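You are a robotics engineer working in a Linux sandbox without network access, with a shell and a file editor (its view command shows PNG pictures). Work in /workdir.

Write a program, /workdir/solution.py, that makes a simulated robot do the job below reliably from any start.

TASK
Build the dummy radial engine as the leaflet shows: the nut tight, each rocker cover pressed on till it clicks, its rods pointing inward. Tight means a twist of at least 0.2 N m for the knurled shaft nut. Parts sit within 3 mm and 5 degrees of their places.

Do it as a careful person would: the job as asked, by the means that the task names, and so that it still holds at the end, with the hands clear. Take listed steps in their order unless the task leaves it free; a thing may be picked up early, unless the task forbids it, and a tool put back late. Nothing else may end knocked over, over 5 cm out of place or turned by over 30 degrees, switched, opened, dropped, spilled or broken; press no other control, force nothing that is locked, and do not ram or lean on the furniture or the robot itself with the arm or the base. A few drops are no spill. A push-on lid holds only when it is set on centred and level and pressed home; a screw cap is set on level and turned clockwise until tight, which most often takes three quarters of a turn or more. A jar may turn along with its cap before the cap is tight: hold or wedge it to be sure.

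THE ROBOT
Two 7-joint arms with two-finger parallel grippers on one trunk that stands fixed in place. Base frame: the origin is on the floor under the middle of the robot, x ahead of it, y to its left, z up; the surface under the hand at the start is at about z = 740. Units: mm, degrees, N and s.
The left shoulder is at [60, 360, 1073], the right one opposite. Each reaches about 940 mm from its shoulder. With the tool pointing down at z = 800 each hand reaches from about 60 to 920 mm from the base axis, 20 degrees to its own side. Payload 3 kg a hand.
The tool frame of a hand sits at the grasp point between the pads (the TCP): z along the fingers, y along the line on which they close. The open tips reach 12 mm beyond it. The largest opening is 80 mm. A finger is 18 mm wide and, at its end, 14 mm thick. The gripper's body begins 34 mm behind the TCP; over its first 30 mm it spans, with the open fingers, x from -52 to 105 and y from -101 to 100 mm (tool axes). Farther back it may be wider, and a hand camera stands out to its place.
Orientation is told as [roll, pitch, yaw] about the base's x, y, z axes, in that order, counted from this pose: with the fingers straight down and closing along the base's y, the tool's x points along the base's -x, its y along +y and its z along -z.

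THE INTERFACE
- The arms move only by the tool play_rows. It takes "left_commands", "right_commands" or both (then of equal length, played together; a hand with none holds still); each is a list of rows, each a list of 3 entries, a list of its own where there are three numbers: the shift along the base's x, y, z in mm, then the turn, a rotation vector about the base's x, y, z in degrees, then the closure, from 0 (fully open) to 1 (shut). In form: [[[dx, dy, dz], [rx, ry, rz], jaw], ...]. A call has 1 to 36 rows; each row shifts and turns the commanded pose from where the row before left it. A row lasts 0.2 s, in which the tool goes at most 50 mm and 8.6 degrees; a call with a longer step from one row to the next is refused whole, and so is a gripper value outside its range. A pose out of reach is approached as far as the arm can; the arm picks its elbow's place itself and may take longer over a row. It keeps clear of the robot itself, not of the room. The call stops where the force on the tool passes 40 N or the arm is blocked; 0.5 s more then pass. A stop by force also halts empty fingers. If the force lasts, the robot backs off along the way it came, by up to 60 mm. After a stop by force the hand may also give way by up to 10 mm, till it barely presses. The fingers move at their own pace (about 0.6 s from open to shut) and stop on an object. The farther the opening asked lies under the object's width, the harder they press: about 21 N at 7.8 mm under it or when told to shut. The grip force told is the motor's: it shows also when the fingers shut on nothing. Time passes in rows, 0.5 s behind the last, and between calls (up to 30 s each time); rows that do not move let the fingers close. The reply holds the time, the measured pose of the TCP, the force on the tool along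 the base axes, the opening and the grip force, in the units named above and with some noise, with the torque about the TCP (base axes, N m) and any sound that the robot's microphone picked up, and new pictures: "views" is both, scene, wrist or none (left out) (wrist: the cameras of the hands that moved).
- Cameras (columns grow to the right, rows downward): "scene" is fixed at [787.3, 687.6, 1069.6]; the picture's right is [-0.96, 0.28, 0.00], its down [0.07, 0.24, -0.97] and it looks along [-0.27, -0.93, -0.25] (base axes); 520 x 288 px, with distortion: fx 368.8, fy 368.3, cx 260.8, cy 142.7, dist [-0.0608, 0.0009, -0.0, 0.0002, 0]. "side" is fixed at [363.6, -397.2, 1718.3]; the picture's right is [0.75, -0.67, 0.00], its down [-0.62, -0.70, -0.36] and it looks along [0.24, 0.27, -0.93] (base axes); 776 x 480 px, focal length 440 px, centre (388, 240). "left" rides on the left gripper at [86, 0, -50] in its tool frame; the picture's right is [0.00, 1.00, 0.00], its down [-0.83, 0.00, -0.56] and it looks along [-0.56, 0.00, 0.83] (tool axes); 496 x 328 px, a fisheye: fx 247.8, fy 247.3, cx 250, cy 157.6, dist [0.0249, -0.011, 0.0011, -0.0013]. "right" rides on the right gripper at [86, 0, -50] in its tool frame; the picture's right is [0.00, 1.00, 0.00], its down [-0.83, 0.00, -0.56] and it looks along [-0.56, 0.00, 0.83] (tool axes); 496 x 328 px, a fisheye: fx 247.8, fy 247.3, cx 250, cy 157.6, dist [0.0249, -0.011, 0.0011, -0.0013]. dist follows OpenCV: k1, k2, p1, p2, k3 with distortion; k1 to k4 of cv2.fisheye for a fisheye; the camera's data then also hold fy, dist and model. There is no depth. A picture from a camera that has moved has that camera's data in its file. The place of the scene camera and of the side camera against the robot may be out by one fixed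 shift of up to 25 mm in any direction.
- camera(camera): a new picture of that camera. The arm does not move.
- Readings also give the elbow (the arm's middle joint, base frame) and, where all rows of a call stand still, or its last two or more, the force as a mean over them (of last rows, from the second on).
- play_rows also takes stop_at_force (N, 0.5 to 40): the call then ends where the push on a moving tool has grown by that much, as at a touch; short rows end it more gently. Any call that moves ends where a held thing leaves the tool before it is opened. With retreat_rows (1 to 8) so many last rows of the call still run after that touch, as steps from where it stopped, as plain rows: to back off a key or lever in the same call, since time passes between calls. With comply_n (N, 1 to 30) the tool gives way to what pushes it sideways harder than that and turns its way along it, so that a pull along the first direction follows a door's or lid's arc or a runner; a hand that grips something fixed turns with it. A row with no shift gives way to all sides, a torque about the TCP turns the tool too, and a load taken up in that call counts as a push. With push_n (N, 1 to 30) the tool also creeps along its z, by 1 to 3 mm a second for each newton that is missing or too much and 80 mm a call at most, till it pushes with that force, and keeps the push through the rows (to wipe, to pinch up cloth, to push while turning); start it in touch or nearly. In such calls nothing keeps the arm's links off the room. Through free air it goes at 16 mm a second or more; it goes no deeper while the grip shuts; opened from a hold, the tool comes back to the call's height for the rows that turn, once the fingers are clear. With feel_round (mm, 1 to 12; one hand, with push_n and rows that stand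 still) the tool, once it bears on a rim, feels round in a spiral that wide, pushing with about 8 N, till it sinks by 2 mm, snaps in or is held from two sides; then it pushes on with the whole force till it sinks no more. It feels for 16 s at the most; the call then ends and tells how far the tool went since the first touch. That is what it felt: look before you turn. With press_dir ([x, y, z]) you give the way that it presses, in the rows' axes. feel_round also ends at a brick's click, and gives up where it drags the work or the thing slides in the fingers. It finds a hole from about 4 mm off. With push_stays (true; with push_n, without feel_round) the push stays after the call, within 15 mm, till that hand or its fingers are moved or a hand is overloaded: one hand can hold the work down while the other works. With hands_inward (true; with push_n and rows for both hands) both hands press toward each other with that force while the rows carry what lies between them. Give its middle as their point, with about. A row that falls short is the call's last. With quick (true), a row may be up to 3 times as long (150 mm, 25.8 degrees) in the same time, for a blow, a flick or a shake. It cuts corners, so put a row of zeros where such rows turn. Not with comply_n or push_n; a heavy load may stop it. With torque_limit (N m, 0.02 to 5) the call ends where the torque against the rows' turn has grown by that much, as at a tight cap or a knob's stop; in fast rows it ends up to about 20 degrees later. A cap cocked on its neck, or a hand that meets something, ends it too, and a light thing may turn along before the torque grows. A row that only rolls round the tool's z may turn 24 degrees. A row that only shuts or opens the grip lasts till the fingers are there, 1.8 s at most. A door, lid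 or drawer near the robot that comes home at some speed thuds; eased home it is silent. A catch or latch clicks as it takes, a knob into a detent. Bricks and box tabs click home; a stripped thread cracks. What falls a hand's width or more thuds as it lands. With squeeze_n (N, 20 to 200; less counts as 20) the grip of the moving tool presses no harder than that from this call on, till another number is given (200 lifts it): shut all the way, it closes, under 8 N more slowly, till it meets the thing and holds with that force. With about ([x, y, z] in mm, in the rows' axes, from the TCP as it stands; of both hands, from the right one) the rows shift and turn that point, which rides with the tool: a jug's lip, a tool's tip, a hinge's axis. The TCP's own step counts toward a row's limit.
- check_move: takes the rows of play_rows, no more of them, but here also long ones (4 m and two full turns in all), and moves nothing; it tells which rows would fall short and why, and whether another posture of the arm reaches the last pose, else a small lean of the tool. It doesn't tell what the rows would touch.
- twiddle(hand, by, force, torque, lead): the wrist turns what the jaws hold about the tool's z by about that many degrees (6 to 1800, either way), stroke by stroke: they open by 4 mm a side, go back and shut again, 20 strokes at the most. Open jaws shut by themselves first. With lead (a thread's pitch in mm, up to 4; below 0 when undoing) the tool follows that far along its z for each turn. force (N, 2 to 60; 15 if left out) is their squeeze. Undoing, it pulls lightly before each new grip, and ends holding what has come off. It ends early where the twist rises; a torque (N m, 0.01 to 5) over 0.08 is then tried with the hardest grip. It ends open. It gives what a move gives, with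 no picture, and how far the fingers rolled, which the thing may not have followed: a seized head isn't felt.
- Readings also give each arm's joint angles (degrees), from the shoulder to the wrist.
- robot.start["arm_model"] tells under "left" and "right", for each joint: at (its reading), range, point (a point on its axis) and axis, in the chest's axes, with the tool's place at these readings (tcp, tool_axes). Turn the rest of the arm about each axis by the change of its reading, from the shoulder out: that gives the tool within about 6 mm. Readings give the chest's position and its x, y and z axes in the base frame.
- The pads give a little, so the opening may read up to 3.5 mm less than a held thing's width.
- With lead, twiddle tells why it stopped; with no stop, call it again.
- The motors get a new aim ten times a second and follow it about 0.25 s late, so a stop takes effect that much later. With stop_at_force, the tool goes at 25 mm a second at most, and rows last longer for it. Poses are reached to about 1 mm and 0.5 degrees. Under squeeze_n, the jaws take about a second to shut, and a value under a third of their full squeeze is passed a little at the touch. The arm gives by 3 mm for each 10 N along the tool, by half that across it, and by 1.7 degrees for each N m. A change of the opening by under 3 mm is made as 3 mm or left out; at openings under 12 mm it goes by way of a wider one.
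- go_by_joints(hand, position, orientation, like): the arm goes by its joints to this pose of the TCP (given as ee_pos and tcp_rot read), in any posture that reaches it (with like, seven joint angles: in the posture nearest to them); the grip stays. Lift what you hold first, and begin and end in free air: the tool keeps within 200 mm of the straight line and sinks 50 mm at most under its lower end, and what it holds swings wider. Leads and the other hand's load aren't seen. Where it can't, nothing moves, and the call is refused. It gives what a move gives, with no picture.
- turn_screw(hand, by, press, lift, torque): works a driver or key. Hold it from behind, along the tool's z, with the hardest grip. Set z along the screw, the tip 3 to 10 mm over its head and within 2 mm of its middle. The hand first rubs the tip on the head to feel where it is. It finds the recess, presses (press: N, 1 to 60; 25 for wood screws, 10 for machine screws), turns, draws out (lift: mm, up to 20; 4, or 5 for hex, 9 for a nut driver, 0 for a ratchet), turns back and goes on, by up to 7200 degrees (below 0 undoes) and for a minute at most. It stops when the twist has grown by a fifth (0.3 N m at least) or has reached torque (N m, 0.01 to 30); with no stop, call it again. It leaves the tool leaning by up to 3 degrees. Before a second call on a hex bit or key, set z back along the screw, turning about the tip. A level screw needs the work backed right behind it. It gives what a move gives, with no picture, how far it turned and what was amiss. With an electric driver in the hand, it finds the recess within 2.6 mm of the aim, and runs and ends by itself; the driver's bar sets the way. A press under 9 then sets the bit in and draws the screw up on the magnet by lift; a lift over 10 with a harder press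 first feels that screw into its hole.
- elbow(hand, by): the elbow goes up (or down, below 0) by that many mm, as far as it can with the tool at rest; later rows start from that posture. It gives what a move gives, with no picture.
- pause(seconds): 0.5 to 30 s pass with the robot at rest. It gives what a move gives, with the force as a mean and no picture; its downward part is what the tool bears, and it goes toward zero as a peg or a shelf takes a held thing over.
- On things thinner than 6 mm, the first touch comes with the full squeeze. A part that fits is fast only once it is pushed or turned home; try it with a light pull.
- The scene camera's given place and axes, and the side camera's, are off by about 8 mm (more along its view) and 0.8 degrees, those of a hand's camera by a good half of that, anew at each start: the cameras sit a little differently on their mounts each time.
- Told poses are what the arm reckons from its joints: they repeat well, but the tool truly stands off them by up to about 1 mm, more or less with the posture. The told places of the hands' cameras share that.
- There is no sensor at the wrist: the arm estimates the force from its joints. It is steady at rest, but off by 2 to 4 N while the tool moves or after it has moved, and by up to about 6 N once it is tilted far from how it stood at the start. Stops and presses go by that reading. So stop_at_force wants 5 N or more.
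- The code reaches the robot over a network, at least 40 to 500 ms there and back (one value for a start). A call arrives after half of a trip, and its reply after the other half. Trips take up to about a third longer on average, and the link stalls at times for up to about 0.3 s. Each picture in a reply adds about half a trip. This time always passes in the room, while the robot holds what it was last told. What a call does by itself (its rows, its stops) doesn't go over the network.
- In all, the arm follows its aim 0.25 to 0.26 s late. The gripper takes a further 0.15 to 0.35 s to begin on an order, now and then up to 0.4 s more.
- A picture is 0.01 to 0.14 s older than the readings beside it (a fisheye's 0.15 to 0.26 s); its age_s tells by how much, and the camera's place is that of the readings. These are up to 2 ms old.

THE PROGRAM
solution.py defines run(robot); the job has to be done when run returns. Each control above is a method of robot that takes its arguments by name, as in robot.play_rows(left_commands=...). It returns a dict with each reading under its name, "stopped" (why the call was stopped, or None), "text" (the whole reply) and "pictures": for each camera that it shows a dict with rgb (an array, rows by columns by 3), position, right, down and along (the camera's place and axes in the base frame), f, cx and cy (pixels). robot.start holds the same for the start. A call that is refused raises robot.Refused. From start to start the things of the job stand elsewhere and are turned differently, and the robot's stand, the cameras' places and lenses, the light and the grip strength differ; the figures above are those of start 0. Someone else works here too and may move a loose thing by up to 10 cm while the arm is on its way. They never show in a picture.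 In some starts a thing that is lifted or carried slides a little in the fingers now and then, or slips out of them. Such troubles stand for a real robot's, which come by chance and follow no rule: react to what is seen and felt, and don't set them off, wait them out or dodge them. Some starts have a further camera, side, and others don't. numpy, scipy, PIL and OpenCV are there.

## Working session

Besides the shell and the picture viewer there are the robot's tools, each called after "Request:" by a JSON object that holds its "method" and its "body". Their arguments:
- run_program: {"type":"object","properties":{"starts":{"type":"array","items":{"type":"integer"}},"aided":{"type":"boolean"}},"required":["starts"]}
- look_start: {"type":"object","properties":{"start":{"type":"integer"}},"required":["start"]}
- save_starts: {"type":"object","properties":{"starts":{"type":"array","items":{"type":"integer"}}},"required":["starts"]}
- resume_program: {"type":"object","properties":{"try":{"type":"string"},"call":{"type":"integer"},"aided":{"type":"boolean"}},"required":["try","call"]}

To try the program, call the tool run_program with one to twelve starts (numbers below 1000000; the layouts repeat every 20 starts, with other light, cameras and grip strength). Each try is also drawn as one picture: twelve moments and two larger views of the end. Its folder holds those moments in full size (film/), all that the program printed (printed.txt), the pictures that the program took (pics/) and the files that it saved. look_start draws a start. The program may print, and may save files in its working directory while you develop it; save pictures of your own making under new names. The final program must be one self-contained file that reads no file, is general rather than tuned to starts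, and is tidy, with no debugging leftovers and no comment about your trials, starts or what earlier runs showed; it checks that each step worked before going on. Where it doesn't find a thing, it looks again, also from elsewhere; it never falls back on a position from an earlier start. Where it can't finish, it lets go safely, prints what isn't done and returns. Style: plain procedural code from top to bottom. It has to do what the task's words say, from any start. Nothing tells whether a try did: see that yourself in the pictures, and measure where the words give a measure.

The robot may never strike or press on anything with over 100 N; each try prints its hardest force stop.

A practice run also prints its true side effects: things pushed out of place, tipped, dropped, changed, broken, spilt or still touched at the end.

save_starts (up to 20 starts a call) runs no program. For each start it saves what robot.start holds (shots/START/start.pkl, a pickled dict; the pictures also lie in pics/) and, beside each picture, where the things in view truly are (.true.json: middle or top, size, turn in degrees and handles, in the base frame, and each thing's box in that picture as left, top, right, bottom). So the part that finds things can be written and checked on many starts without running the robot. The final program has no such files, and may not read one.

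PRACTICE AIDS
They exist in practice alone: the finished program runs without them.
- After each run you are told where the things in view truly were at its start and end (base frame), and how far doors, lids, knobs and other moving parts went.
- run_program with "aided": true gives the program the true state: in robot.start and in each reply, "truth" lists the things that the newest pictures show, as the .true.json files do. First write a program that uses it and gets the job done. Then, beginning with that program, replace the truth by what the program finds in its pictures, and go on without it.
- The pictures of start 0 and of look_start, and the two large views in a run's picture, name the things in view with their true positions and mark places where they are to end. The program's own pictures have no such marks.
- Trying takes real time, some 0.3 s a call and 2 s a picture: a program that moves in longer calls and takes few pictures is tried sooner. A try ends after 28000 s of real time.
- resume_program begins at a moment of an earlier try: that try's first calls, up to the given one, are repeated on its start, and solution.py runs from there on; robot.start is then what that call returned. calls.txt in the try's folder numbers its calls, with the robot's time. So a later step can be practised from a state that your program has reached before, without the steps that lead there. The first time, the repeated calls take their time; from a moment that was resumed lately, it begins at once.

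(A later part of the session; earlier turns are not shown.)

```bash
cd /workdir && cat lg.sh; head -60 runs/027_start135/log.txt | cut -c1-200; grep -n "MOUNT \|ROOM\|PARTS\|SAY" runs/027_start139/log.txt | cut -c1-260 | head -30; cat tplan.py
```

```text
#!/bin/bash
# lg.sh run [from to]: tagged lines only
grep -E "^(SAY|PLAN|FALLEN|SEEK|FREE|DRAG|REFUSED|END)|STOP|ENTER.*False|SEATED.*None" runs/$1/log.txt | cut -c1-${2:-170}
MOUNTED 0
#1 1.8 rJ [299.3, -350.7, 1139.7] [0.2, -0.1, 0.1] op 79.9 0.1 F [1.3, -1.4, -0.1] T -0.05   [2, -62, 0, 156, 0, 85, 2]
#2 3.8 lJ [430.7, 249.8, 1020.1] [0.3, 14.9, 0.1] op 79.9 0.1 F [-0.2, 0.9, 1.0] T 0.06   [16, -16, -1, 142, 4, 69, 13]
#3 6.0 l4 [430.5, 250.0, 1020.1] [0.3, 14.9, 0.1] op 79.9 0.0 F [-0.3, 0.8, 0.9] T 0.19 PIC 
#4 8.3 lJ [300.0, 540.0, 1140.0] [0.1, 0.0, 0.1] op 79.9 0.1 F [1.0, 0.0, 0.8] T 0.07   [-38, -48, 1, 150, 0, 78, -37]
#5 10.4 rJ [430.2, -249.8, 1020.1] [-0.2, 15.1, 0.1] op 79.9 0.2 F [-0.7, -2.3, 0.0] T -0.01   [14, -16, 1, 142, 4, 69, 13]
#6 11.8 r4 [430.1, -249.8, 1020.2] [-0.1, 15.0, 0.1] op 79.9 0.0 F [-0.7, -1.9, 0.0] T 0.0 PIC 
#7 14.2 rJ [299.5, -350.2, 1139.6] [0.0, -0.1, 0.0] op 79.9 0.0 F [0.2, -1.5, -0.2] T -0.07   [2, -62, 0, 156, 0, 85, 2]
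#8 16.5 lJ [403.9, 233.7, 923.4] [0.2, 20.1, 0.3] op 79.9 0.1 F [0.3, 0.3, 1.3] T 0.1   [17, -6, 1, 148, 7, 58, 13]
#9 17.9 l4 [404.0, 234.1, 923.6] [0.1, 20.1, 0.3] op 79.9 0.1 F [0.3, 0.3, 1.3] T 0.09 PIC 
#10 19.8 lJ [618.6, 233.9, 937.9] [-0.2, 8.1, -0.1] op 79.9 0.0 F [-0.6, 1.7, 0.3] T 0.14   [14, 17, -1, 115, 3, 56, 10]
#11 21.2 l4 [618.2, 233.8, 938.1] [-0.2, 8.0, -0.1] op 79.9 0.1 F [-0.6, 1.6, 0.3] T 0.14 PIC 
#12 22.6 lJ [618.2, 53.6, 938.4] [-0.1, 8.0, -0.1] op 79.9 0.0 F [-0.3, 0.3, 0.0] T 0.01   [27, 27, 1, 100, 4, 60, 26]
#13 24.1 l4 [618.3, 54.1, 938.4] [-0.2, 7.9, -0.1] op 79.9 0.1 F [-0.2, 0.4, 0.0] T 0.03 PIC 
#14 25.9 lJ [402.9, 53.9, 923.3] [0.0, 19.8, 0.1] op 79.9 0.1 F [1.1, 0.2, 0.0] T 0.05   [35, 6, 3, 133, 14, 58, 29]
#15 27.3 l4 [403.5, 53.8, 923.2] [0.0, 19.9, 0.1] op 79.9 0.0 F [1.2, 0.3, -0.2] T 0.04 PIC 
#16 30.2 lJ [300.1, 540.1, 1140.5] [0.0, 0.1, 0.1] op 79.9 0.0 F [-0.3, -0.9, 1.3] T 0.12   [-38, -48, 1, 150, 0, 78, -37]
#17 32.5 rJ [403.8, -326.4, 923.7] [0.1, 19.9, 0.1] op 79.9 0.0 F [2.1, 0.2, 1.3] T -0.02   [4, -9, 1, 151, 2, 58, 3]
#18 33.9 r4 [403.8, -326.5, 923.9] [0.1, 19.8, 0.1] op 79.9 0.2 F [2.1, 0.2, 1.2] T -0.01 PIC 
#19 35.8 rJ [618.4, -325.9, 937.9] [0.0, 8.1, 0.0] op 79.9 0.1 F [0.8, -1.2, -0.5] T -0.09   [3, 15, 1, 117, 0, 55, 3]
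#20 37.2 r4 [618.2, -325.9, 938.1] [0.0, 8.0, 0.0] op 79.9 0.0 F [0.6, -1.4, -0.4] T -0.1 PIC 
#21 39.2 rJ [618.4, -166.5, 938.8] [0.0, 8.0, -0.1] op 79.9 0.1 F [-0.2, -3.1, -0.6] T -0.02   [18, 20, 0, 110, 3, 57, 17]
#22 41.4 r4 [618.3, -165.5, 938.8] [0.0, 8.0, 0.0] op 79.9 0.0 F [0.3, -2.3, 0.1] T -0.02 PIC 
#23 43.2 rJ [403.4, -166.0, 923.8] [0.2, 20.0, 0.0] op 79.9 0.0 F [2.1, -1.9, 0.2] T 0.0   [21, -3, 5, 144, 11, 58, 19]
#24 44.6 r4 [403.4, -165.9, 923.8] [0.2, 20.1, 0.0] op 79.9 0.3 F [2.2, -1.4, -0.3] T 0.02 PIC 
ROOM [ 280. -456.  640.  304.] -540.0 672.26 440.0 614
ENGINE [441.71 -76.12] 54 0.8448477533513533
#25 48.1 rJ [299.4, -350.3, 1140.2] [0.0, 0.0, 0.0] op 79.9 0.2 F [1.0, 0.2, 1.3] T -0.08   [2, -61, 0, 156, 0, 85, 2]
#26 51.2 lJ [431.5, -6.4, 915.2] [0.2, 0.1, 0.1] op 79.9 0.0 F [0.7, 0.9, 0.0] T 0.03   [44, 9, 1, 132, 0, 39, 45]
#27 52.7 l4 [431.4, -5.5, 905.2] [0.1, 0.1, 0.1] op 79.9 0.1 F [0.1, 0.5, 0.8] T 0.18 PIC 
   fit engine q 0.85 [ 4.18  1.6  14.25 -0.09 -0.3   0.32] at [442.88 -71.8  754.25] 54.2
#28 53.9 l2 [431.4, -6.0, 915.0] [0.1, 0.1, 0.1] op 79.9 0.1 F [0.8, 1.0, -0.3] T 0.06  
#29 55.5 lJ [461.5, -146.4, 914.9] [0.2, 0.1, 0.1] op 79.9 0.0 F [-0.1, 1.1, 0.9] T 0.16   [51, 27, 0, 105, 0, 48, 52]
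#30 57.1 l5 [461.5, -145.6, 865.4] [0.1, 0.1, 0.1] op 79.9 0.0 F [-0.3, 1.5, 0.9] T 0.1 PIC 
   fit engine q 0.37 [ 2.95  1.95 10.41 -0.05 -0.17  0.45] at [441.87 -72.59 750.41] 54.3
SAY Looking again: the plate is not where it was
#31 58.5 l3 [461.4, -146.0, 914.6] [0.1, 0.1, 0.1] op 79.9 0.0 F [0.9, 0.5, -0.6] T 0.17  
#32 61.1 lJ [434.0, 273.1, 923.4] [0.1, 20.0, 0.1] op 79.9 0.1 F [-0.4, 1.2, 0.8] T 0.1   [16, -3, -5, 144, 4, 59, 9]
#33 63.5 l4 [433.6, 274.3, 923.3] [0.1, 20.0, 0.1] op 79.9 0.1 F [-0.5, 1.0, 0.4] T 0.05 PIC 
#34 65.3 lJ [648.6, 274.0, 938.6] [0.0, 8.1, -0.1] op 79.9 0.0 F [-1.1, 0.1, 0.2] T 0.17   [8, 21, 0, 109, 1, 58, 7]
#35 66.7 l4 [648.3, 274.1, 938.7] [0.0, 8.0, -0.1] op 79.9 0.0 F [-1.1, 0.2, 0.3] T 0.18 PIC 
#36 68.2 lJ [648.2, 93.7, 938.2] [0.1, 8.0, -0.1] op 79.9 0.0 F [0.0, 1.4, 0.8] T 0.21   [23, 29, 1, 97, 3, 62, 22]
#37 69.6 l4 [648.2, 94.0, 938.2] [0.0, 7.9, -0.1] op 79.9 0.0 F [0.3, 1.2, 0.7] T 0.14 PIC 
#38 71.5 lJ [433.5, 93.8, 923.4] [-0.2, 19.7, 0.1] op 79.9 0.0 F [-0.1, 0.5, 1.0] T 0.12   [29, 6, 3, 132, 12, 59, 24]
#39 72.9 l4 [433.8, 93.9, 923.3] [-0.2, 19.8, 0.1] op 79.9 0.1 F [-0.2, 0.4, 1.0] T 0.11 PIC 
#40 75.7 lJ [300.0, 539.8, 1140.3] [0.1, -0.1, 0.0] op 79.9 0.0 F [-0.5, -0.9, 0.2] T 0.01   [-38, -48, 1, 150, 0, 78, -37]
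#41 78.2 rJ [434.1, -285.5, 923.2] [-0.2, 20.0, -0.3] op 79.9 0.0 F [-0.4, 0.0, 3.5] T 0.02   [7, -4, 3, 145, 4, 59, 8]
#42 79.6 r4 [434.0, -285.8, 923.5] [-0.2, 19.9, -0.3] op 79.9 0.1 F [-0.5, 0.0, 3.4] T 0.02 PIC 
#43 81.5 rJ [648.1, -286.3, 938.7] [-0.1, 8.1, 0.2] op 79.9 0.1 F [0.2, -0.4, 0.7] T -0.12   [6, 20, 1, 110, 0, 58, 6]
#44 82.8 r4 [647.9, -286.4, 938.7] [-0.1, 8.0, 0.2] op 79.9 0.1 F [0.2, -0.5, 0.7] T -0.12 PIC 
#45 84.2 rJ [648.6, -125.8, 938.6] [-0.2, 8.0, 0.1] op 79.9 0.0 F [1.0, -0.1, -0.7] T 0.0   [20, 27, 1, 100, 3, 61, 19]
#46 85.5 r4 [648.4, -125.8, 938.7] [-0.1, 8.0, 0.1] op 79.9 0.0 F [0.1, -1.4, -0.2] T -0.03 PIC 
#47 87.4 rJ [433.3, -126.1, 923.5] [-0.1, 19.5, -0.1] op 79.9 0.1 F [1.6, -0.5, 1.4] T -0.02   [23, 4, 6, 135, 10, 58, 22]
#48 88.9 r4 [433.6, -126.0, 923.2] [-0.1, 19.9, -0.2] op 79.9 0.2 F [1.4, -1.1, 0.6] T -0.06 PIC 
ENGINE [441.79 -76.47] 3 0.8626271600028711
#49 92.2 rJ [299.4, -349.7, 1139.8] [0.0, 0.0, -0.1] op 79.9 0.1 F [-0.2, -0.7, 0.2] T 0.05   [2, -61, 0, 156, 0, 85, 2]
#50 95.3 lJ [431.4, -6.1, 915.1] [0.3, 0.0, 0.0] op 79.9 0.0 F [-0.8, 0.7, 0.4] T 0.22   [42, 9, 2, 133, -1, 38, 45]
#51 96.7 l4 [431.2, -6.5, 905.4] [0.2, 0.0, 0.0] op 79.9 0.0 F [-0.4, 0.3, 2.3] T 0.19 PIC 
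   fit engine q 0.75 [ 1.34  4.48 14.17  0.23 -0.01  0.25] at [442.93 -71.93 754.17] 2.8
#52 97.8 l2 [431.0, -6.3, 914.8] [0.2, 0.0, -0.1] op 79.9 0.0 F [0.3, 0.4, 0.7] T 0.09  
26:ROOM [ 332. -460.  686.  294.] -548.0 712.3000000000001 440.0 668
52:MOUNT [ 3.06 -2.78 -4.5  -0.47 -0.3   0.15] [558.15 -85.81] -96.8 misfit 0.37
78:MOUNT [ 1.62 -1.17  2.89  0.14  0.07  0.  ] [557.57 -86.79] -96.8 misfit 0.36
79:PARTS [('gea', 621, 267, 0, 1.0), ('roc', 379, -284, 10, 0.98), ('roc', 566, -236, 4, 0.97), ('roc', 417, -217, -38, 0.97), ('roc', 405, -417, -8, 0.96), ('roc', 431, -342, 8, 0.96), ('roc', 619, -363, 10, 0.96), ('ign', 374, -95, 0, 0.93), ('roc', 474, -28
89:SAY Looking again: the fingers did not close well on a cylinder
110:PARTS [('gea', 621, 266, 0, 0.99), ('roc', 431, -342, 8, 0.98), ('roc', 379, -284, 10, 0.97), ('roc', 417, -217, -38, 0.97), ('roc', 474, -285, -32, 0.96), ('ign', 374, -95, 0, 0.96), ('roc', 619, -363, 9, 0.96), ('roc', 405, -418, -9, 0.89), ('cra', 636, 
186:SAY Looking again: the cylinder slipped out of the fingers
207:PARTS [('gea', 621, 266, 0, 0.99), ('roc', 566, -236, 4, 0.97), ('roc', 619, -363, 9, 0.96), ('roc', 380, -284, 9, 0.95), ('roc', 417, -217, -38, 0.95), ('roc', 474, -285, -32, 0.94), ('ign', 374, -95, 0, 0.93), ('roc', 405, -417, -8, 0.91), ('roc', 431, -
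452:SAY Looking again: the hand met something on its way to a cylinder
472:PARTS [('ign', 374, -95, 0, 1.0), ('gea', 621, 266, 0, 0.99), ('roc', 566, -236, 5, 0.96), ('roc', 431, -342, 8, 0.96), ('roc', 474, -286, -32, 0.95), ('roc', 380, -284, 9, 0.94), ('roc', 418, -217, -38, 0.92), ('roc', 619, -363, 10, 0.9), ('cra', 636, 107
612:SAY Looking again: the hand met something on its way to a cylinder
632:PARTS [('gea', 621, 266, 0, 0.99), ('roc', 431, -342, 7, 0.97), ('roc', 619, -363, 10, 0.97), ('roc', 417, -217, -38, 0.97), ('roc', 379, -284, 10, 0.97), ('roc', 405, -417, -8, 0.96), ('roc', 566, -236, 4, 0.94), ('ign', 375, -95, 0, 0.94), ('roc', 474, -
736:SAY Looking again: the hand met something on its way to a cylinder
756:PARTS [('gea', 621, 266, 0, 1.0), ('roc', 417, -217, -38, 0.99), ('roc', 431, -342, 7, 0.97), ('roc', 379, -284, 10, 0.96), ('roc', 619, -363, 9, 0.96), ('ign', 374, -95, 0, 0.95), ('roc', 474, -285, -32, 0.95), ('roc', 405, -417, -8, 0.92), ('cra', 636, 1
860:SAY Looking again: the hand met something on its way to a cylinder
880:PARTS [('gea', 621, 266, 0, 1.0), ('roc', 566, -236, 4, 0.98), ('roc', 379, -284, 10, 0.97), ('roc', 620, -363, 9, 0.96), ('roc', 405, -418, -9, 0.94), ('ign', 374, -95, 0, 0.93), ('roc', 417, -217, -38, 0.93), ('roc', 474, -286, -32, 0.92), ('cra', 636, 1
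984:SAY Looking again: the hand met something on its way to a cylinder
1004:PARTS [('ign', 375, -95, 0, 1.0), ('gea', 621, 266, 0, 1.0), ('roc', 566, -236, 5, 0.98), ('roc', 431, -342, 8, 0.96), ('roc', 380, -284, 9, 0.95), ('roc', 474, -286, -32, 0.94), ('roc', 619, -363, 10, 0.93), ('roc', 417, -217, -38, 0.93), ('cra', 636, 10
1108:SAY Looking again: the hand met something on its way to a cylinder
1128:PARTS [('gea', 620, 267, 0, 1.0), ('roc', 566, -235, 4, 0.98), ('roc', 619, -363, 10, 0.97), ('roc', 406, -418, -8, 0.97), ('roc', 379, -284, 9, 0.97), ('roc', 474, -286, -32, 0.96), ('roc', 418, -217, -38, 0.96), ('roc', 431, -342, 8, 0.93), ('ign', 375,
1232:SAY Looking again: the hand met something on its way to a cylinder
1252:PARTS [('roc', 417, -217, -37, 0.98), ('gea', 621, 267, 0, 0.98), ('roc', 474, -286, -32, 0.98), ('roc', 431, -342, 7, 0.97), ('ign', 375, -95, 0, 0.96), ('roc', 620, -363, 9, 0.94), ('roc', 379, -284, 10, 0.93), ('roc', 405, -418, -8, 0.91), ('cra', 636,
1356:SAY Looking again: the hand met something on its way to a cylinder
1357:SAY Stopping: too much went wrong
1360:SAY Not done: 1 x cylinder not mounted; 1 x crankcase front not mounted; 1 x ignition ring not mounted; 1 x gear housing not mounted; 1 x shaft nut not mounted; 7 x rocker cover not mounted; the nut is not tight
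from off import *
from multiprocessing import Pool
class R: pass
def newjob(d):
    r=R(); r.start=d['start']
    return Record(arms=[make_arm(r,h) for h in HANDS],mat=d['mat'],wall=d['wall'],leaflet=d['L'],clutter=d['C'],leaflet_foot=d['L'][:,0].min(),plate=d['E'],engine=PLATE,mounted=[],
                  loose=[Record(part=KIT[k],place=p) for k,p in d['K']],failed_grasps=[],begun=False,surveys=0)
def one(s):
    job=newjob(D[s]); t=time.time()
    out=f'{s} n{len(job.loose)} '; worst=99; carry=[]
    def leg(arm,goal):
        for a in job.arms:
            if a is not arm and not a.parked: leg2(a,pose(*PARKING[a.side])); a.parked=True
        leg2(arm,goal); arm.parked=False
    def leg2(arm,goal):
        nonlocal worst
        q=posture(job,arm,goal); st=swing_ends(job,arm,goal,q)[1]; h=st[2,3] if st[2,3]>goal[2,3]+1 else 0
        if abs(st[1,3]-staging(job,goal)[1,3])>1: carry.append(9000+st[1,3]-job.wall)
        if arm.load: carry.append(h-TABLE)
        elif h>CRUISE: carry.append(-(h-TABLE))
        a=solve(arm,goal,q); arm.aim=goal
        if a is None: print("NOSOLVE",s,arm.hand,goal[:3,3],Rotation.from_matrix(goal[:3,:3]).as_euler("xyz",True),q); a=q
        arm.angles=a
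    main.look_past_load=lambda job,arm,goal:goal
    out+=str([len(list(views_around(job,a,job.plate[:3,3]))) for a in job.arms])+str(len(survey_views(job)))
    for part in KIT:
        out+=' '+part.name[:3]+':'
        for n in range(20):
            if not open_seats(job,part): break
            try: p=plan_step(job,part)
            except Mishap: out+='STUCK'; break
            leg(p.arm,p.start@p.way.grasp); job.loose.remove(p.item)
            p.arm.load=Record(part=p.item.part,way=p.way,held=inv(p.way.grasp)); p.arm.opening=p.way.width
            if p.seat is not None:
                leg(p.arm,job.plate@p.seat@p.way.grasp); p.arm.load=None
                p.arm.aim=raised(p.arm.aim,45)
                set_mounted(job,job.mounted+[(part,pose(z=80) if part is NUT else p.seat)])
                out+=p.arm.hand[0]+str(part.holds.index(p.way))
            else:
                tool=free_place(job,p.arm); p.item.place=at_height(tool@p.arm.load.held,TABLE); leg(p.arm,tool); p.arm.load=None; job.loose.append(p.item)
                out+=f'[{p.arm.hand[0]} c{p.way.cost:.0f} t{tilt_of(p.way.grasp):.0f} {p.start[1,3]-job.wall:.0f}]'
    return out+f' t{time.time()-t:.0f} carry{np.array(carry,int).tolist()}'
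D=pickle.load(open('jobs.pkl','rb'))
if __name__=='__main__':
    with Pool(2) as p:
        for o in p.imap(one,range(20)): print(o,flush=True)
```

```bash
cd /workdir && grep -h "^MOUNT " runs/02*/log.txt | cut -c1-120 | sort -u | awk '{print}' | head -80
```

```text
MOUNT [ 0.11 -2.61 -1.25 -0.31  0.06 -0.24] [ 627.11 -131.35] 2.4 misfit 0.33
MOUNT [ 0.28  4.67 -7.86  0.   -0.07 -0.09] [631.6  -83.47] 148.5 misfit 0.33
MOUNT [ 0.32  0.77  1.04  0.13  0.09 -0.35] [650.9  -91.02] 52.7 misfit 0.34
MOUNT [ 0.32 -0.79 -9.04 -0.06 -0.21 -0.21] [ 477.5  -213.68] 24.0 misfit 0.39
MOUNT [ 0.41 -2.3   3.15  0.11  0.25  0.26] [659.45 -82.23] -50.6 misfit 0.36
MOUNT [ 0.62  3.57  2.57 -0.55 -0.19 -0.48] [ 608.71 -133.92] 145.7 misfit 0.37
MOUNT [ 0.74 -2.57  9.92 -0.4   0.36 -0.3 ] [650.45 -90.43] 1.2 misfit 0.38
MOUNT [ 0.8   2.97  0.98  0.74 -0.22 -0.25] [ 628.07 -130.99] 2.4 misfit 0.41
MOUNT [ 0.8  -4.89  5.06 -0.08  0.02  0.5 ] [476.28 -90.2 ] -72.5 misfit 0.39
MOUNT [ 0.81  3.58  2.37 -0.51 -0.23 -0.64] [ 608.82 -133.94] 94.4 misfit 0.39
MOUNT [ 0.82  1.75 -2.62 -0.26 -0.18  0.22] [ 404.86 -179.55] -26.1 misfit 0.40
MOUNT [ 0.85  1.47  7.49 -0.04  0.07 -0.45] [ 528.97 -124.33] 0.6 misfit 0.41
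MOUNT [ 0.87  1.76 -6.92 -0.34  0.1  -0.1 ] [ 517.4  -126.37] 49.3 misfit 0.39
MOUNT [ 1.01  1.34 -8.67  0.07  0.76  0.17] [541.92 -83.92] -94.1 misfit 0.39
MOUNT [ 1.09  0.21  0.08 -0.19  0.06 -0.13] [476.37 -90.32] -72.6 misfit 0.41
MOUNT [ 1.17 -0.28  1.01 -0.27 -0.03 -0.44] [577.91 -80.3 ] 0.1 misfit 0.35
MOUNT [ 1.27  0.12  0.78 -0.2  -0.49 -0.46] [661.51 -82.41] -50.6 misfit 0.40
MOUNT [ 1.29  3.72  8.37 -0.07  0.28 -0.23] [631.51 -82.28] 148.6 misfit 0.36
MOUNT [ 1.37  3.71  8.35 -0.06  0.25 -0.2 ] [631.63 -82.28] 148.5 misfit 0.35
MOUNT [ 1.41 -3.05  4.25 -0.2   0.13 -0.41] [ 537.59 -148.63] 2.0 misfit 0.37
MOUNT [ 1.62 -1.17  2.89  0.14  0.07  0.  ] [557.57 -86.79] -96.8 misfit 0.36
MOUNT [ 1.89 -5.34 -5.58 -0.22  0.02 -0.2 ] [632.03 -83.41] 148.6 misfit 0.32
MOUNT [ 1.93 -5.41 -5.67 -0.24  0.03 -0.24] [632.   -83.51] 148.7 misfit 0.32
MOUNT [ 1.96 -2.32 -9.43 -0.03  0.04 -0.35] [475.41 -89.8 ] -72.6 misfit 0.33
MOUNT [ 2.22  1.8  -0.42 -0.38  0.06 -0.01] [563.09 -87.84] -51.1 misfit 0.34
MOUNT [ 2.26 -0.51 -1.04 -0.04  0.86 -0.18] [493.02 -72.05] 48.3 misfit 0.35
MOUNT [ 2.4  -1.56  6.26  0.04  0.1   0.2 ] [ 529.21 -125.58] 0.5 misfit 0.42
MOUNT [ 2.61  0.38  4.39 -0.12 -0.44  0.  ] [577.56 -80.56] -0.0 misfit 0.38
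MOUNT [ 3.05 -3.83  7.78 -0.16 -0.39 -0.55] [578.76 -79.06] 0.0 misfit 0.37
MOUNT [ 3.06 -2.78 -4.5  -0.47 -0.3   0.15] [558.15 -85.81] -96.8 misfit 0.37
MOUNT [ 3.38 -2.04 -0.17  0.08  0.96 -0.31] [ 404.52 -179.97] -26.1 misfit 0.36
MOUNT [ 3.46  4.69  6.24 -0.5  -0.12 -0.06] [631.83 -83.5 ] 148.5 misfit 0.39
MOUNT [ 3.52 -0.5  -5.43 -0.26  0.08  0.31] [ 607.59 -132.53] 94.2 misfit 0.42
MOUNT [ 3.91  1.65  2.84 -0.4   0.58  0.06] [540.93 -84.31] -94.2 misfit 0.35
MOUNT [ 4.08  0.74 -8.99  0.43 -0.07  0.48] [ 517.31 -125.62] 49.4 misfit 0.35
MOUNT [ 4.37  2.33  1.5  -0.18 -0.88 -0.16] [ 440.16 -135.13] 47.7 misfit 0.38
MOUNT [ 4.53 -1.33 -8.27 -0.01  0.19 -0.06] [492.91 -71.71] 48.4 misfit 0.44
MOUNT [ 4.62 -4.88  8.59  0.01 -0.21  0.12] [ 627.96 -131.67] -100.4 misfit 0.38
MOUNT [-0.14  1.39  3.66 -0.18 -0.06 -0.12] [495.56 -78.94] -47.7 misfit 0.38
MOUNT [-0.18 -2.48 -1.63 -0.43 -0.15  0.05] [ 627.45 -131.48] 2.5 misfit 0.37
MOUNT [-0.26 -2.04 -9.82  0.04  0.23 -0.15] [476.65 -88.73] -72.5 misfit 0.37
MOUNT [-0.29  2.84  7.41  0.21  0.04  0.43] [ 608.37 -133.13] 94.3 misfit 0.42
MOUNT [-0.36 -4.64  8.42  0.17  0.32 -0.39] [ 509.35 -133.37] 50.8 misfit 0.36
MOUNT [-0.54  2.09  3.37 -0.27  0.04  0.46] [ 527.9  -125.93] 0.5 misfit 0.35
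MOUNT [-0.73  2.44 -8.34  0.27 -0.1  -0.33] [557.65 -85.73] -45.4 misfit 0.34
MOUNT [-0.73 -2.31 -7.52  0.18 -0.02 -0.07] [ 625.93 -131.76] -100.4 misfit 0.36
MOUNT [-0.77  3.74  0.77 -0.43  0.13 -0.11] [ 441.64 -134.36] -3.4 misfit 0.37
MOUNT [-0.79  1.08 -1.43 -0.06  0.16  0.15] [ 606.92 -133.1 ] 145.6 misfit 0.36
MOUNT [-0.79  3.87 -7.24 -0.09 -0.35  0.47] [563.07 -87.11] -51.2 misfit 0.37
MOUNT [-0.89 -3.19  3.05 -0.38 -0.5  -0.32] [ 608.01 -132.26] 94.2 misfit 0.38
MOUNT [-0.9   1.38 -6.58 -0.04  0.37 -0.29] [ 529.41 -125.7 ] 0.4 misfit 0.35
MOUNT [-1.    0.41  6.28 -0.29  0.13  0.09] [651.45 -91.52] 52.6 misfit 0.34
MOUNT [-1.04  1.31 -1.33 -0.05  0.3  -0.07] [ 606.82 -133.06] 94.5 misfit 0.45
MOUNT [-1.09 -0.28  3.07 -0.04 -0.41  0.33] [ 441.32 -133.22] 47.8 misfit 0.37
MOUNT [-1.3  -0.81 -0.12  0.2  -0.03  0.11] [557.77 -86.41] -45.3 misfit 0.38
MOUNT [-1.37 -0.22  1.9  -0.35  0.39 -0.29] [ 627.31 -132.62] 2.6 misfit 0.34
MOUNT [-1.38  6.08  9.51 -0.84  0.15  0.05] [ 441.7  -135.87] 99.4 misfit 0.36
MOUNT [-1.43  0.18  8.21 -0.16  0.09 -0.28] [ 476.95 -212.9 ] 24.1 misfit 0.38
MOUNT [-1.44 -2.32 -9.27 -0.2  -0.32 -0.38] [ 441.38 -135.64] 99.4 misfit 0.35
MOUNT [-1.55 -3.6   0.48 -0.43  0.03  0.01] [449.55 -81.1 ] 0.1 misfit 0.34
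MOUNT [-1.57 -1.51  6.5   0.24 -0.21 -0.17] [ 509.61 -133.92] 50.8 misfit 0.37
MOUNT [-1.59  4.84  3.03  0.11 -0.14 -0.09] [578.14 -80.42] -0.2 misfit 0.43
MOUNT [-2.9  -1.75  4.67 -0.1   0.14 -0.07] [495.46 -79.62] -47.7 misfit 0.36
MOUNT [-3.12  0.96  7.62 -0.4   0.32  0.05] [ 609.01 -133.03] 94.3 misfit 0.41
MOUNT [-3.64 -1.47  4.43  0.34 -0.12 -0.26] [ 441.63 -135.74] -3.4 misfit 0.35
MOUNT [-4.58 -4.79 -2.37  0.09 -0.36 -0.24] [651.   -92.08] 1.1 misfit 0.42
MOUNT [-4.96  2.35  6.64 -0.17  0.08 -0.12] [449.95 -81.1 ] 0.1 misfit 0.39
MOUNT [-5.42 -0.52 -0.65  0.42  0.41 -0.24] [ 537.73 -146.93] 2.0 misfit 0.34
```

```bash
cd /workdir && export OMP_NUM_THREADS=1 OPENBLAS_NUM_THREADS=1; cat nutlog.py; python3 nutlog.py 027_start131 027_start124 027_start133 2>&1 | cut -c1-250 | head -90
```

```text
import sys,re,numpy as np
for run in sys.argv[1:]:
    L=open(f'runs/{run}/log.txt').read().split('\n')
    i1=next(i for i,l in enumerate(L) if 'The nut took' in l)
    i0=max(i for i,l in enumerate(L[:i1]) if 'fit engine' in l)
    print('==',run,L[i1]); cur=[];ops=[];g=0
    for l in L[i0+3:i1]:
        m=re.match(r'#(\d+) \S+ .(\d+) \[.*?\] \[.*?, .*?, (.*?)\] op (\S+) (\S+) F \[.*?\] T (\S+)',l)
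        if not m: continue
        if float(m[4])<60 and float(m[4])>35 or l is L[i1-1]:
            if l is L[i1-1]: cur.append(float(m[6])); ops.append(float(m[4]))
            print('  g%.0f'%g,' '.join('%.2f'%c for c in cur),'| op',min(ops),max(ops)); cur=[];ops=[]
        else: cur.append(float(m[6])); ops.append(float(m[4])); g=float(m[5])
== 027_start131 SAY The nut took a twist of 0.43 N m.
  g0 0.32 0.33 0.35 0.34 0.26 0.31 0.24 0.25 0.26 0.20 0.22 | op 79.4 79.4
  g39 0.15 0.14 0.12 0.11 0.14 0.10 | op 26.2 26.2
  g39 0.17 0.09 0.09 0.10 0.02 0.10 | op 25.9 25.9
  g39 0.14 0.16 0.03 -0.04 0.06 0.20 | op 25.9 25.9
  g38 0.17 0.17 0.05 0.17 0.07 0.09 | op 26.2 26.2
  g39 0.03 0.01 0.02 -0.06 0.10 0.09 | op 25.6 25.6
  g39 0.08 0.11 0.16 -0.03 0.03 0.05 | op 25.9 25.9
  g39 0.17 -0.01 0.08 0.16 0.12 0.06 | op 26.2 26.2
  g39 0.04 0.02 -0.07 0.06 0.09 0.11 | op 25.6 25.6
  g39 0.04 0.08 0.17 0.05 0.06 0.08 | op 25.9 25.9
  g39 0.28 0.47 0.21 0.06 0.26 0.29 | op 25.6 25.9
  g39 0.34 0.33 0.52 0.33 0.03 0.48 | op 25.3 25.9
  g39 0.22 0.31 0.15 0.28 0.29 0.53 0.63 0.59 | op 25.3 25.9
  g37 0.09 0.24 0.13 0.18 0.36 0.57 0.50 0.61 | op 25.3 25.9
== 027_start124 SAY The nut took a twist of 0.43 N m.
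  g0 -0.03 -0.11 -0.01 0.14 0.05 0.05 0.05 0.05 0.12 -0.01 -0.02 | op 79.9 79.9
  g37 0.04 0.18 -0.07 0.22 -0.18 0.02 | op 26.4 26.4
  g38 -0.05 0.01 0.12 -0.06 0.00 -0.03 | op 26.1 26.1
  g37 0.07 0.04 0.02 0.04 0.08 0.15 | op 25.7 25.7
  g37 0.03 0.06 0.09 0.19 -0.15 -0.14 | op 26.1 26.1
  g37 0.23 -0.05 0.07 -0.05 0.04 0.06 | op 26.1 26.1
  g37 -0.05 0.20 0.17 0.09 0.06 -0.04 | op 25.7 25.7
  g36 0.04 0.14 0.05 -0.04 -0.08 -0.10 | op 26.1 26.1
  g37 -0.03 0.21 0.05 -0.04 0.14 -0.21 | op 26.1 26.1
  g36 -0.15 0.09 0.04 0.03 0.02 -0.01 | op 25.7 25.7
  g37 0.01 0.10 0.24 0.25 0.65 0.11 | op 25.4 26.1
  g37 0.26 0.55 0.50 0.43 | op 25.4 25.7
  g37 0.17 0.41 0.54 0.43 | op 25.4 25.7
== 027_start133 SAY The nut took a twist of 0.46 N m.
  g0 0.07 0.00 -0.12 -0.04 -0.04 0.04 0.05 -0.12 -0.01 0.02 -0.02 | op 80.0 80.0
  g45 -0.10 0.10 0.02 -0.04 0.12 0.09 | op 26.2 26.2
  g45 0.02 -0.03 0.14 -0.08 0.00 -0.10 | op 25.8 25.8
  g45 -0.01 0.01 0.01 -0.03 -0.06 0.07 | op 25.6 25.6
  g45 -0.14 0.04 0.13 0.09 0.08 -0.01 | op 26.0 26.0
  g45 0.03 0.04 0.15 0.06 0.09 -0.03 | op 25.8 25.8
  g45 0.01 -0.09 0.06 -0.04 -0.09 0.07 | op 25.5 25.5
  g45 0.00 -0.13 -0.08 -0.03 -0.10 -0.05 | op 26.0 26.0
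  g45 -0.02 0.05 0.03 0.03 0.03 -0.01 | op 25.8 25.8
  g45 0.10 -0.06 0.19 -0.05 0.05 0.05 | op 25.5 25.5
  g45 0.16 0.17 0.12 0.23 0.44 0.35 | op 25.5 25.8
  g44 0.01 -0.01 0.05 0.27 0.29 0.31 0.40 0.46 0.44 | op 25.5 25.6
  g45 -0.07 0.19 0.21 0.12 0.37 0.45 0.58 | op 25.5 25.8
```

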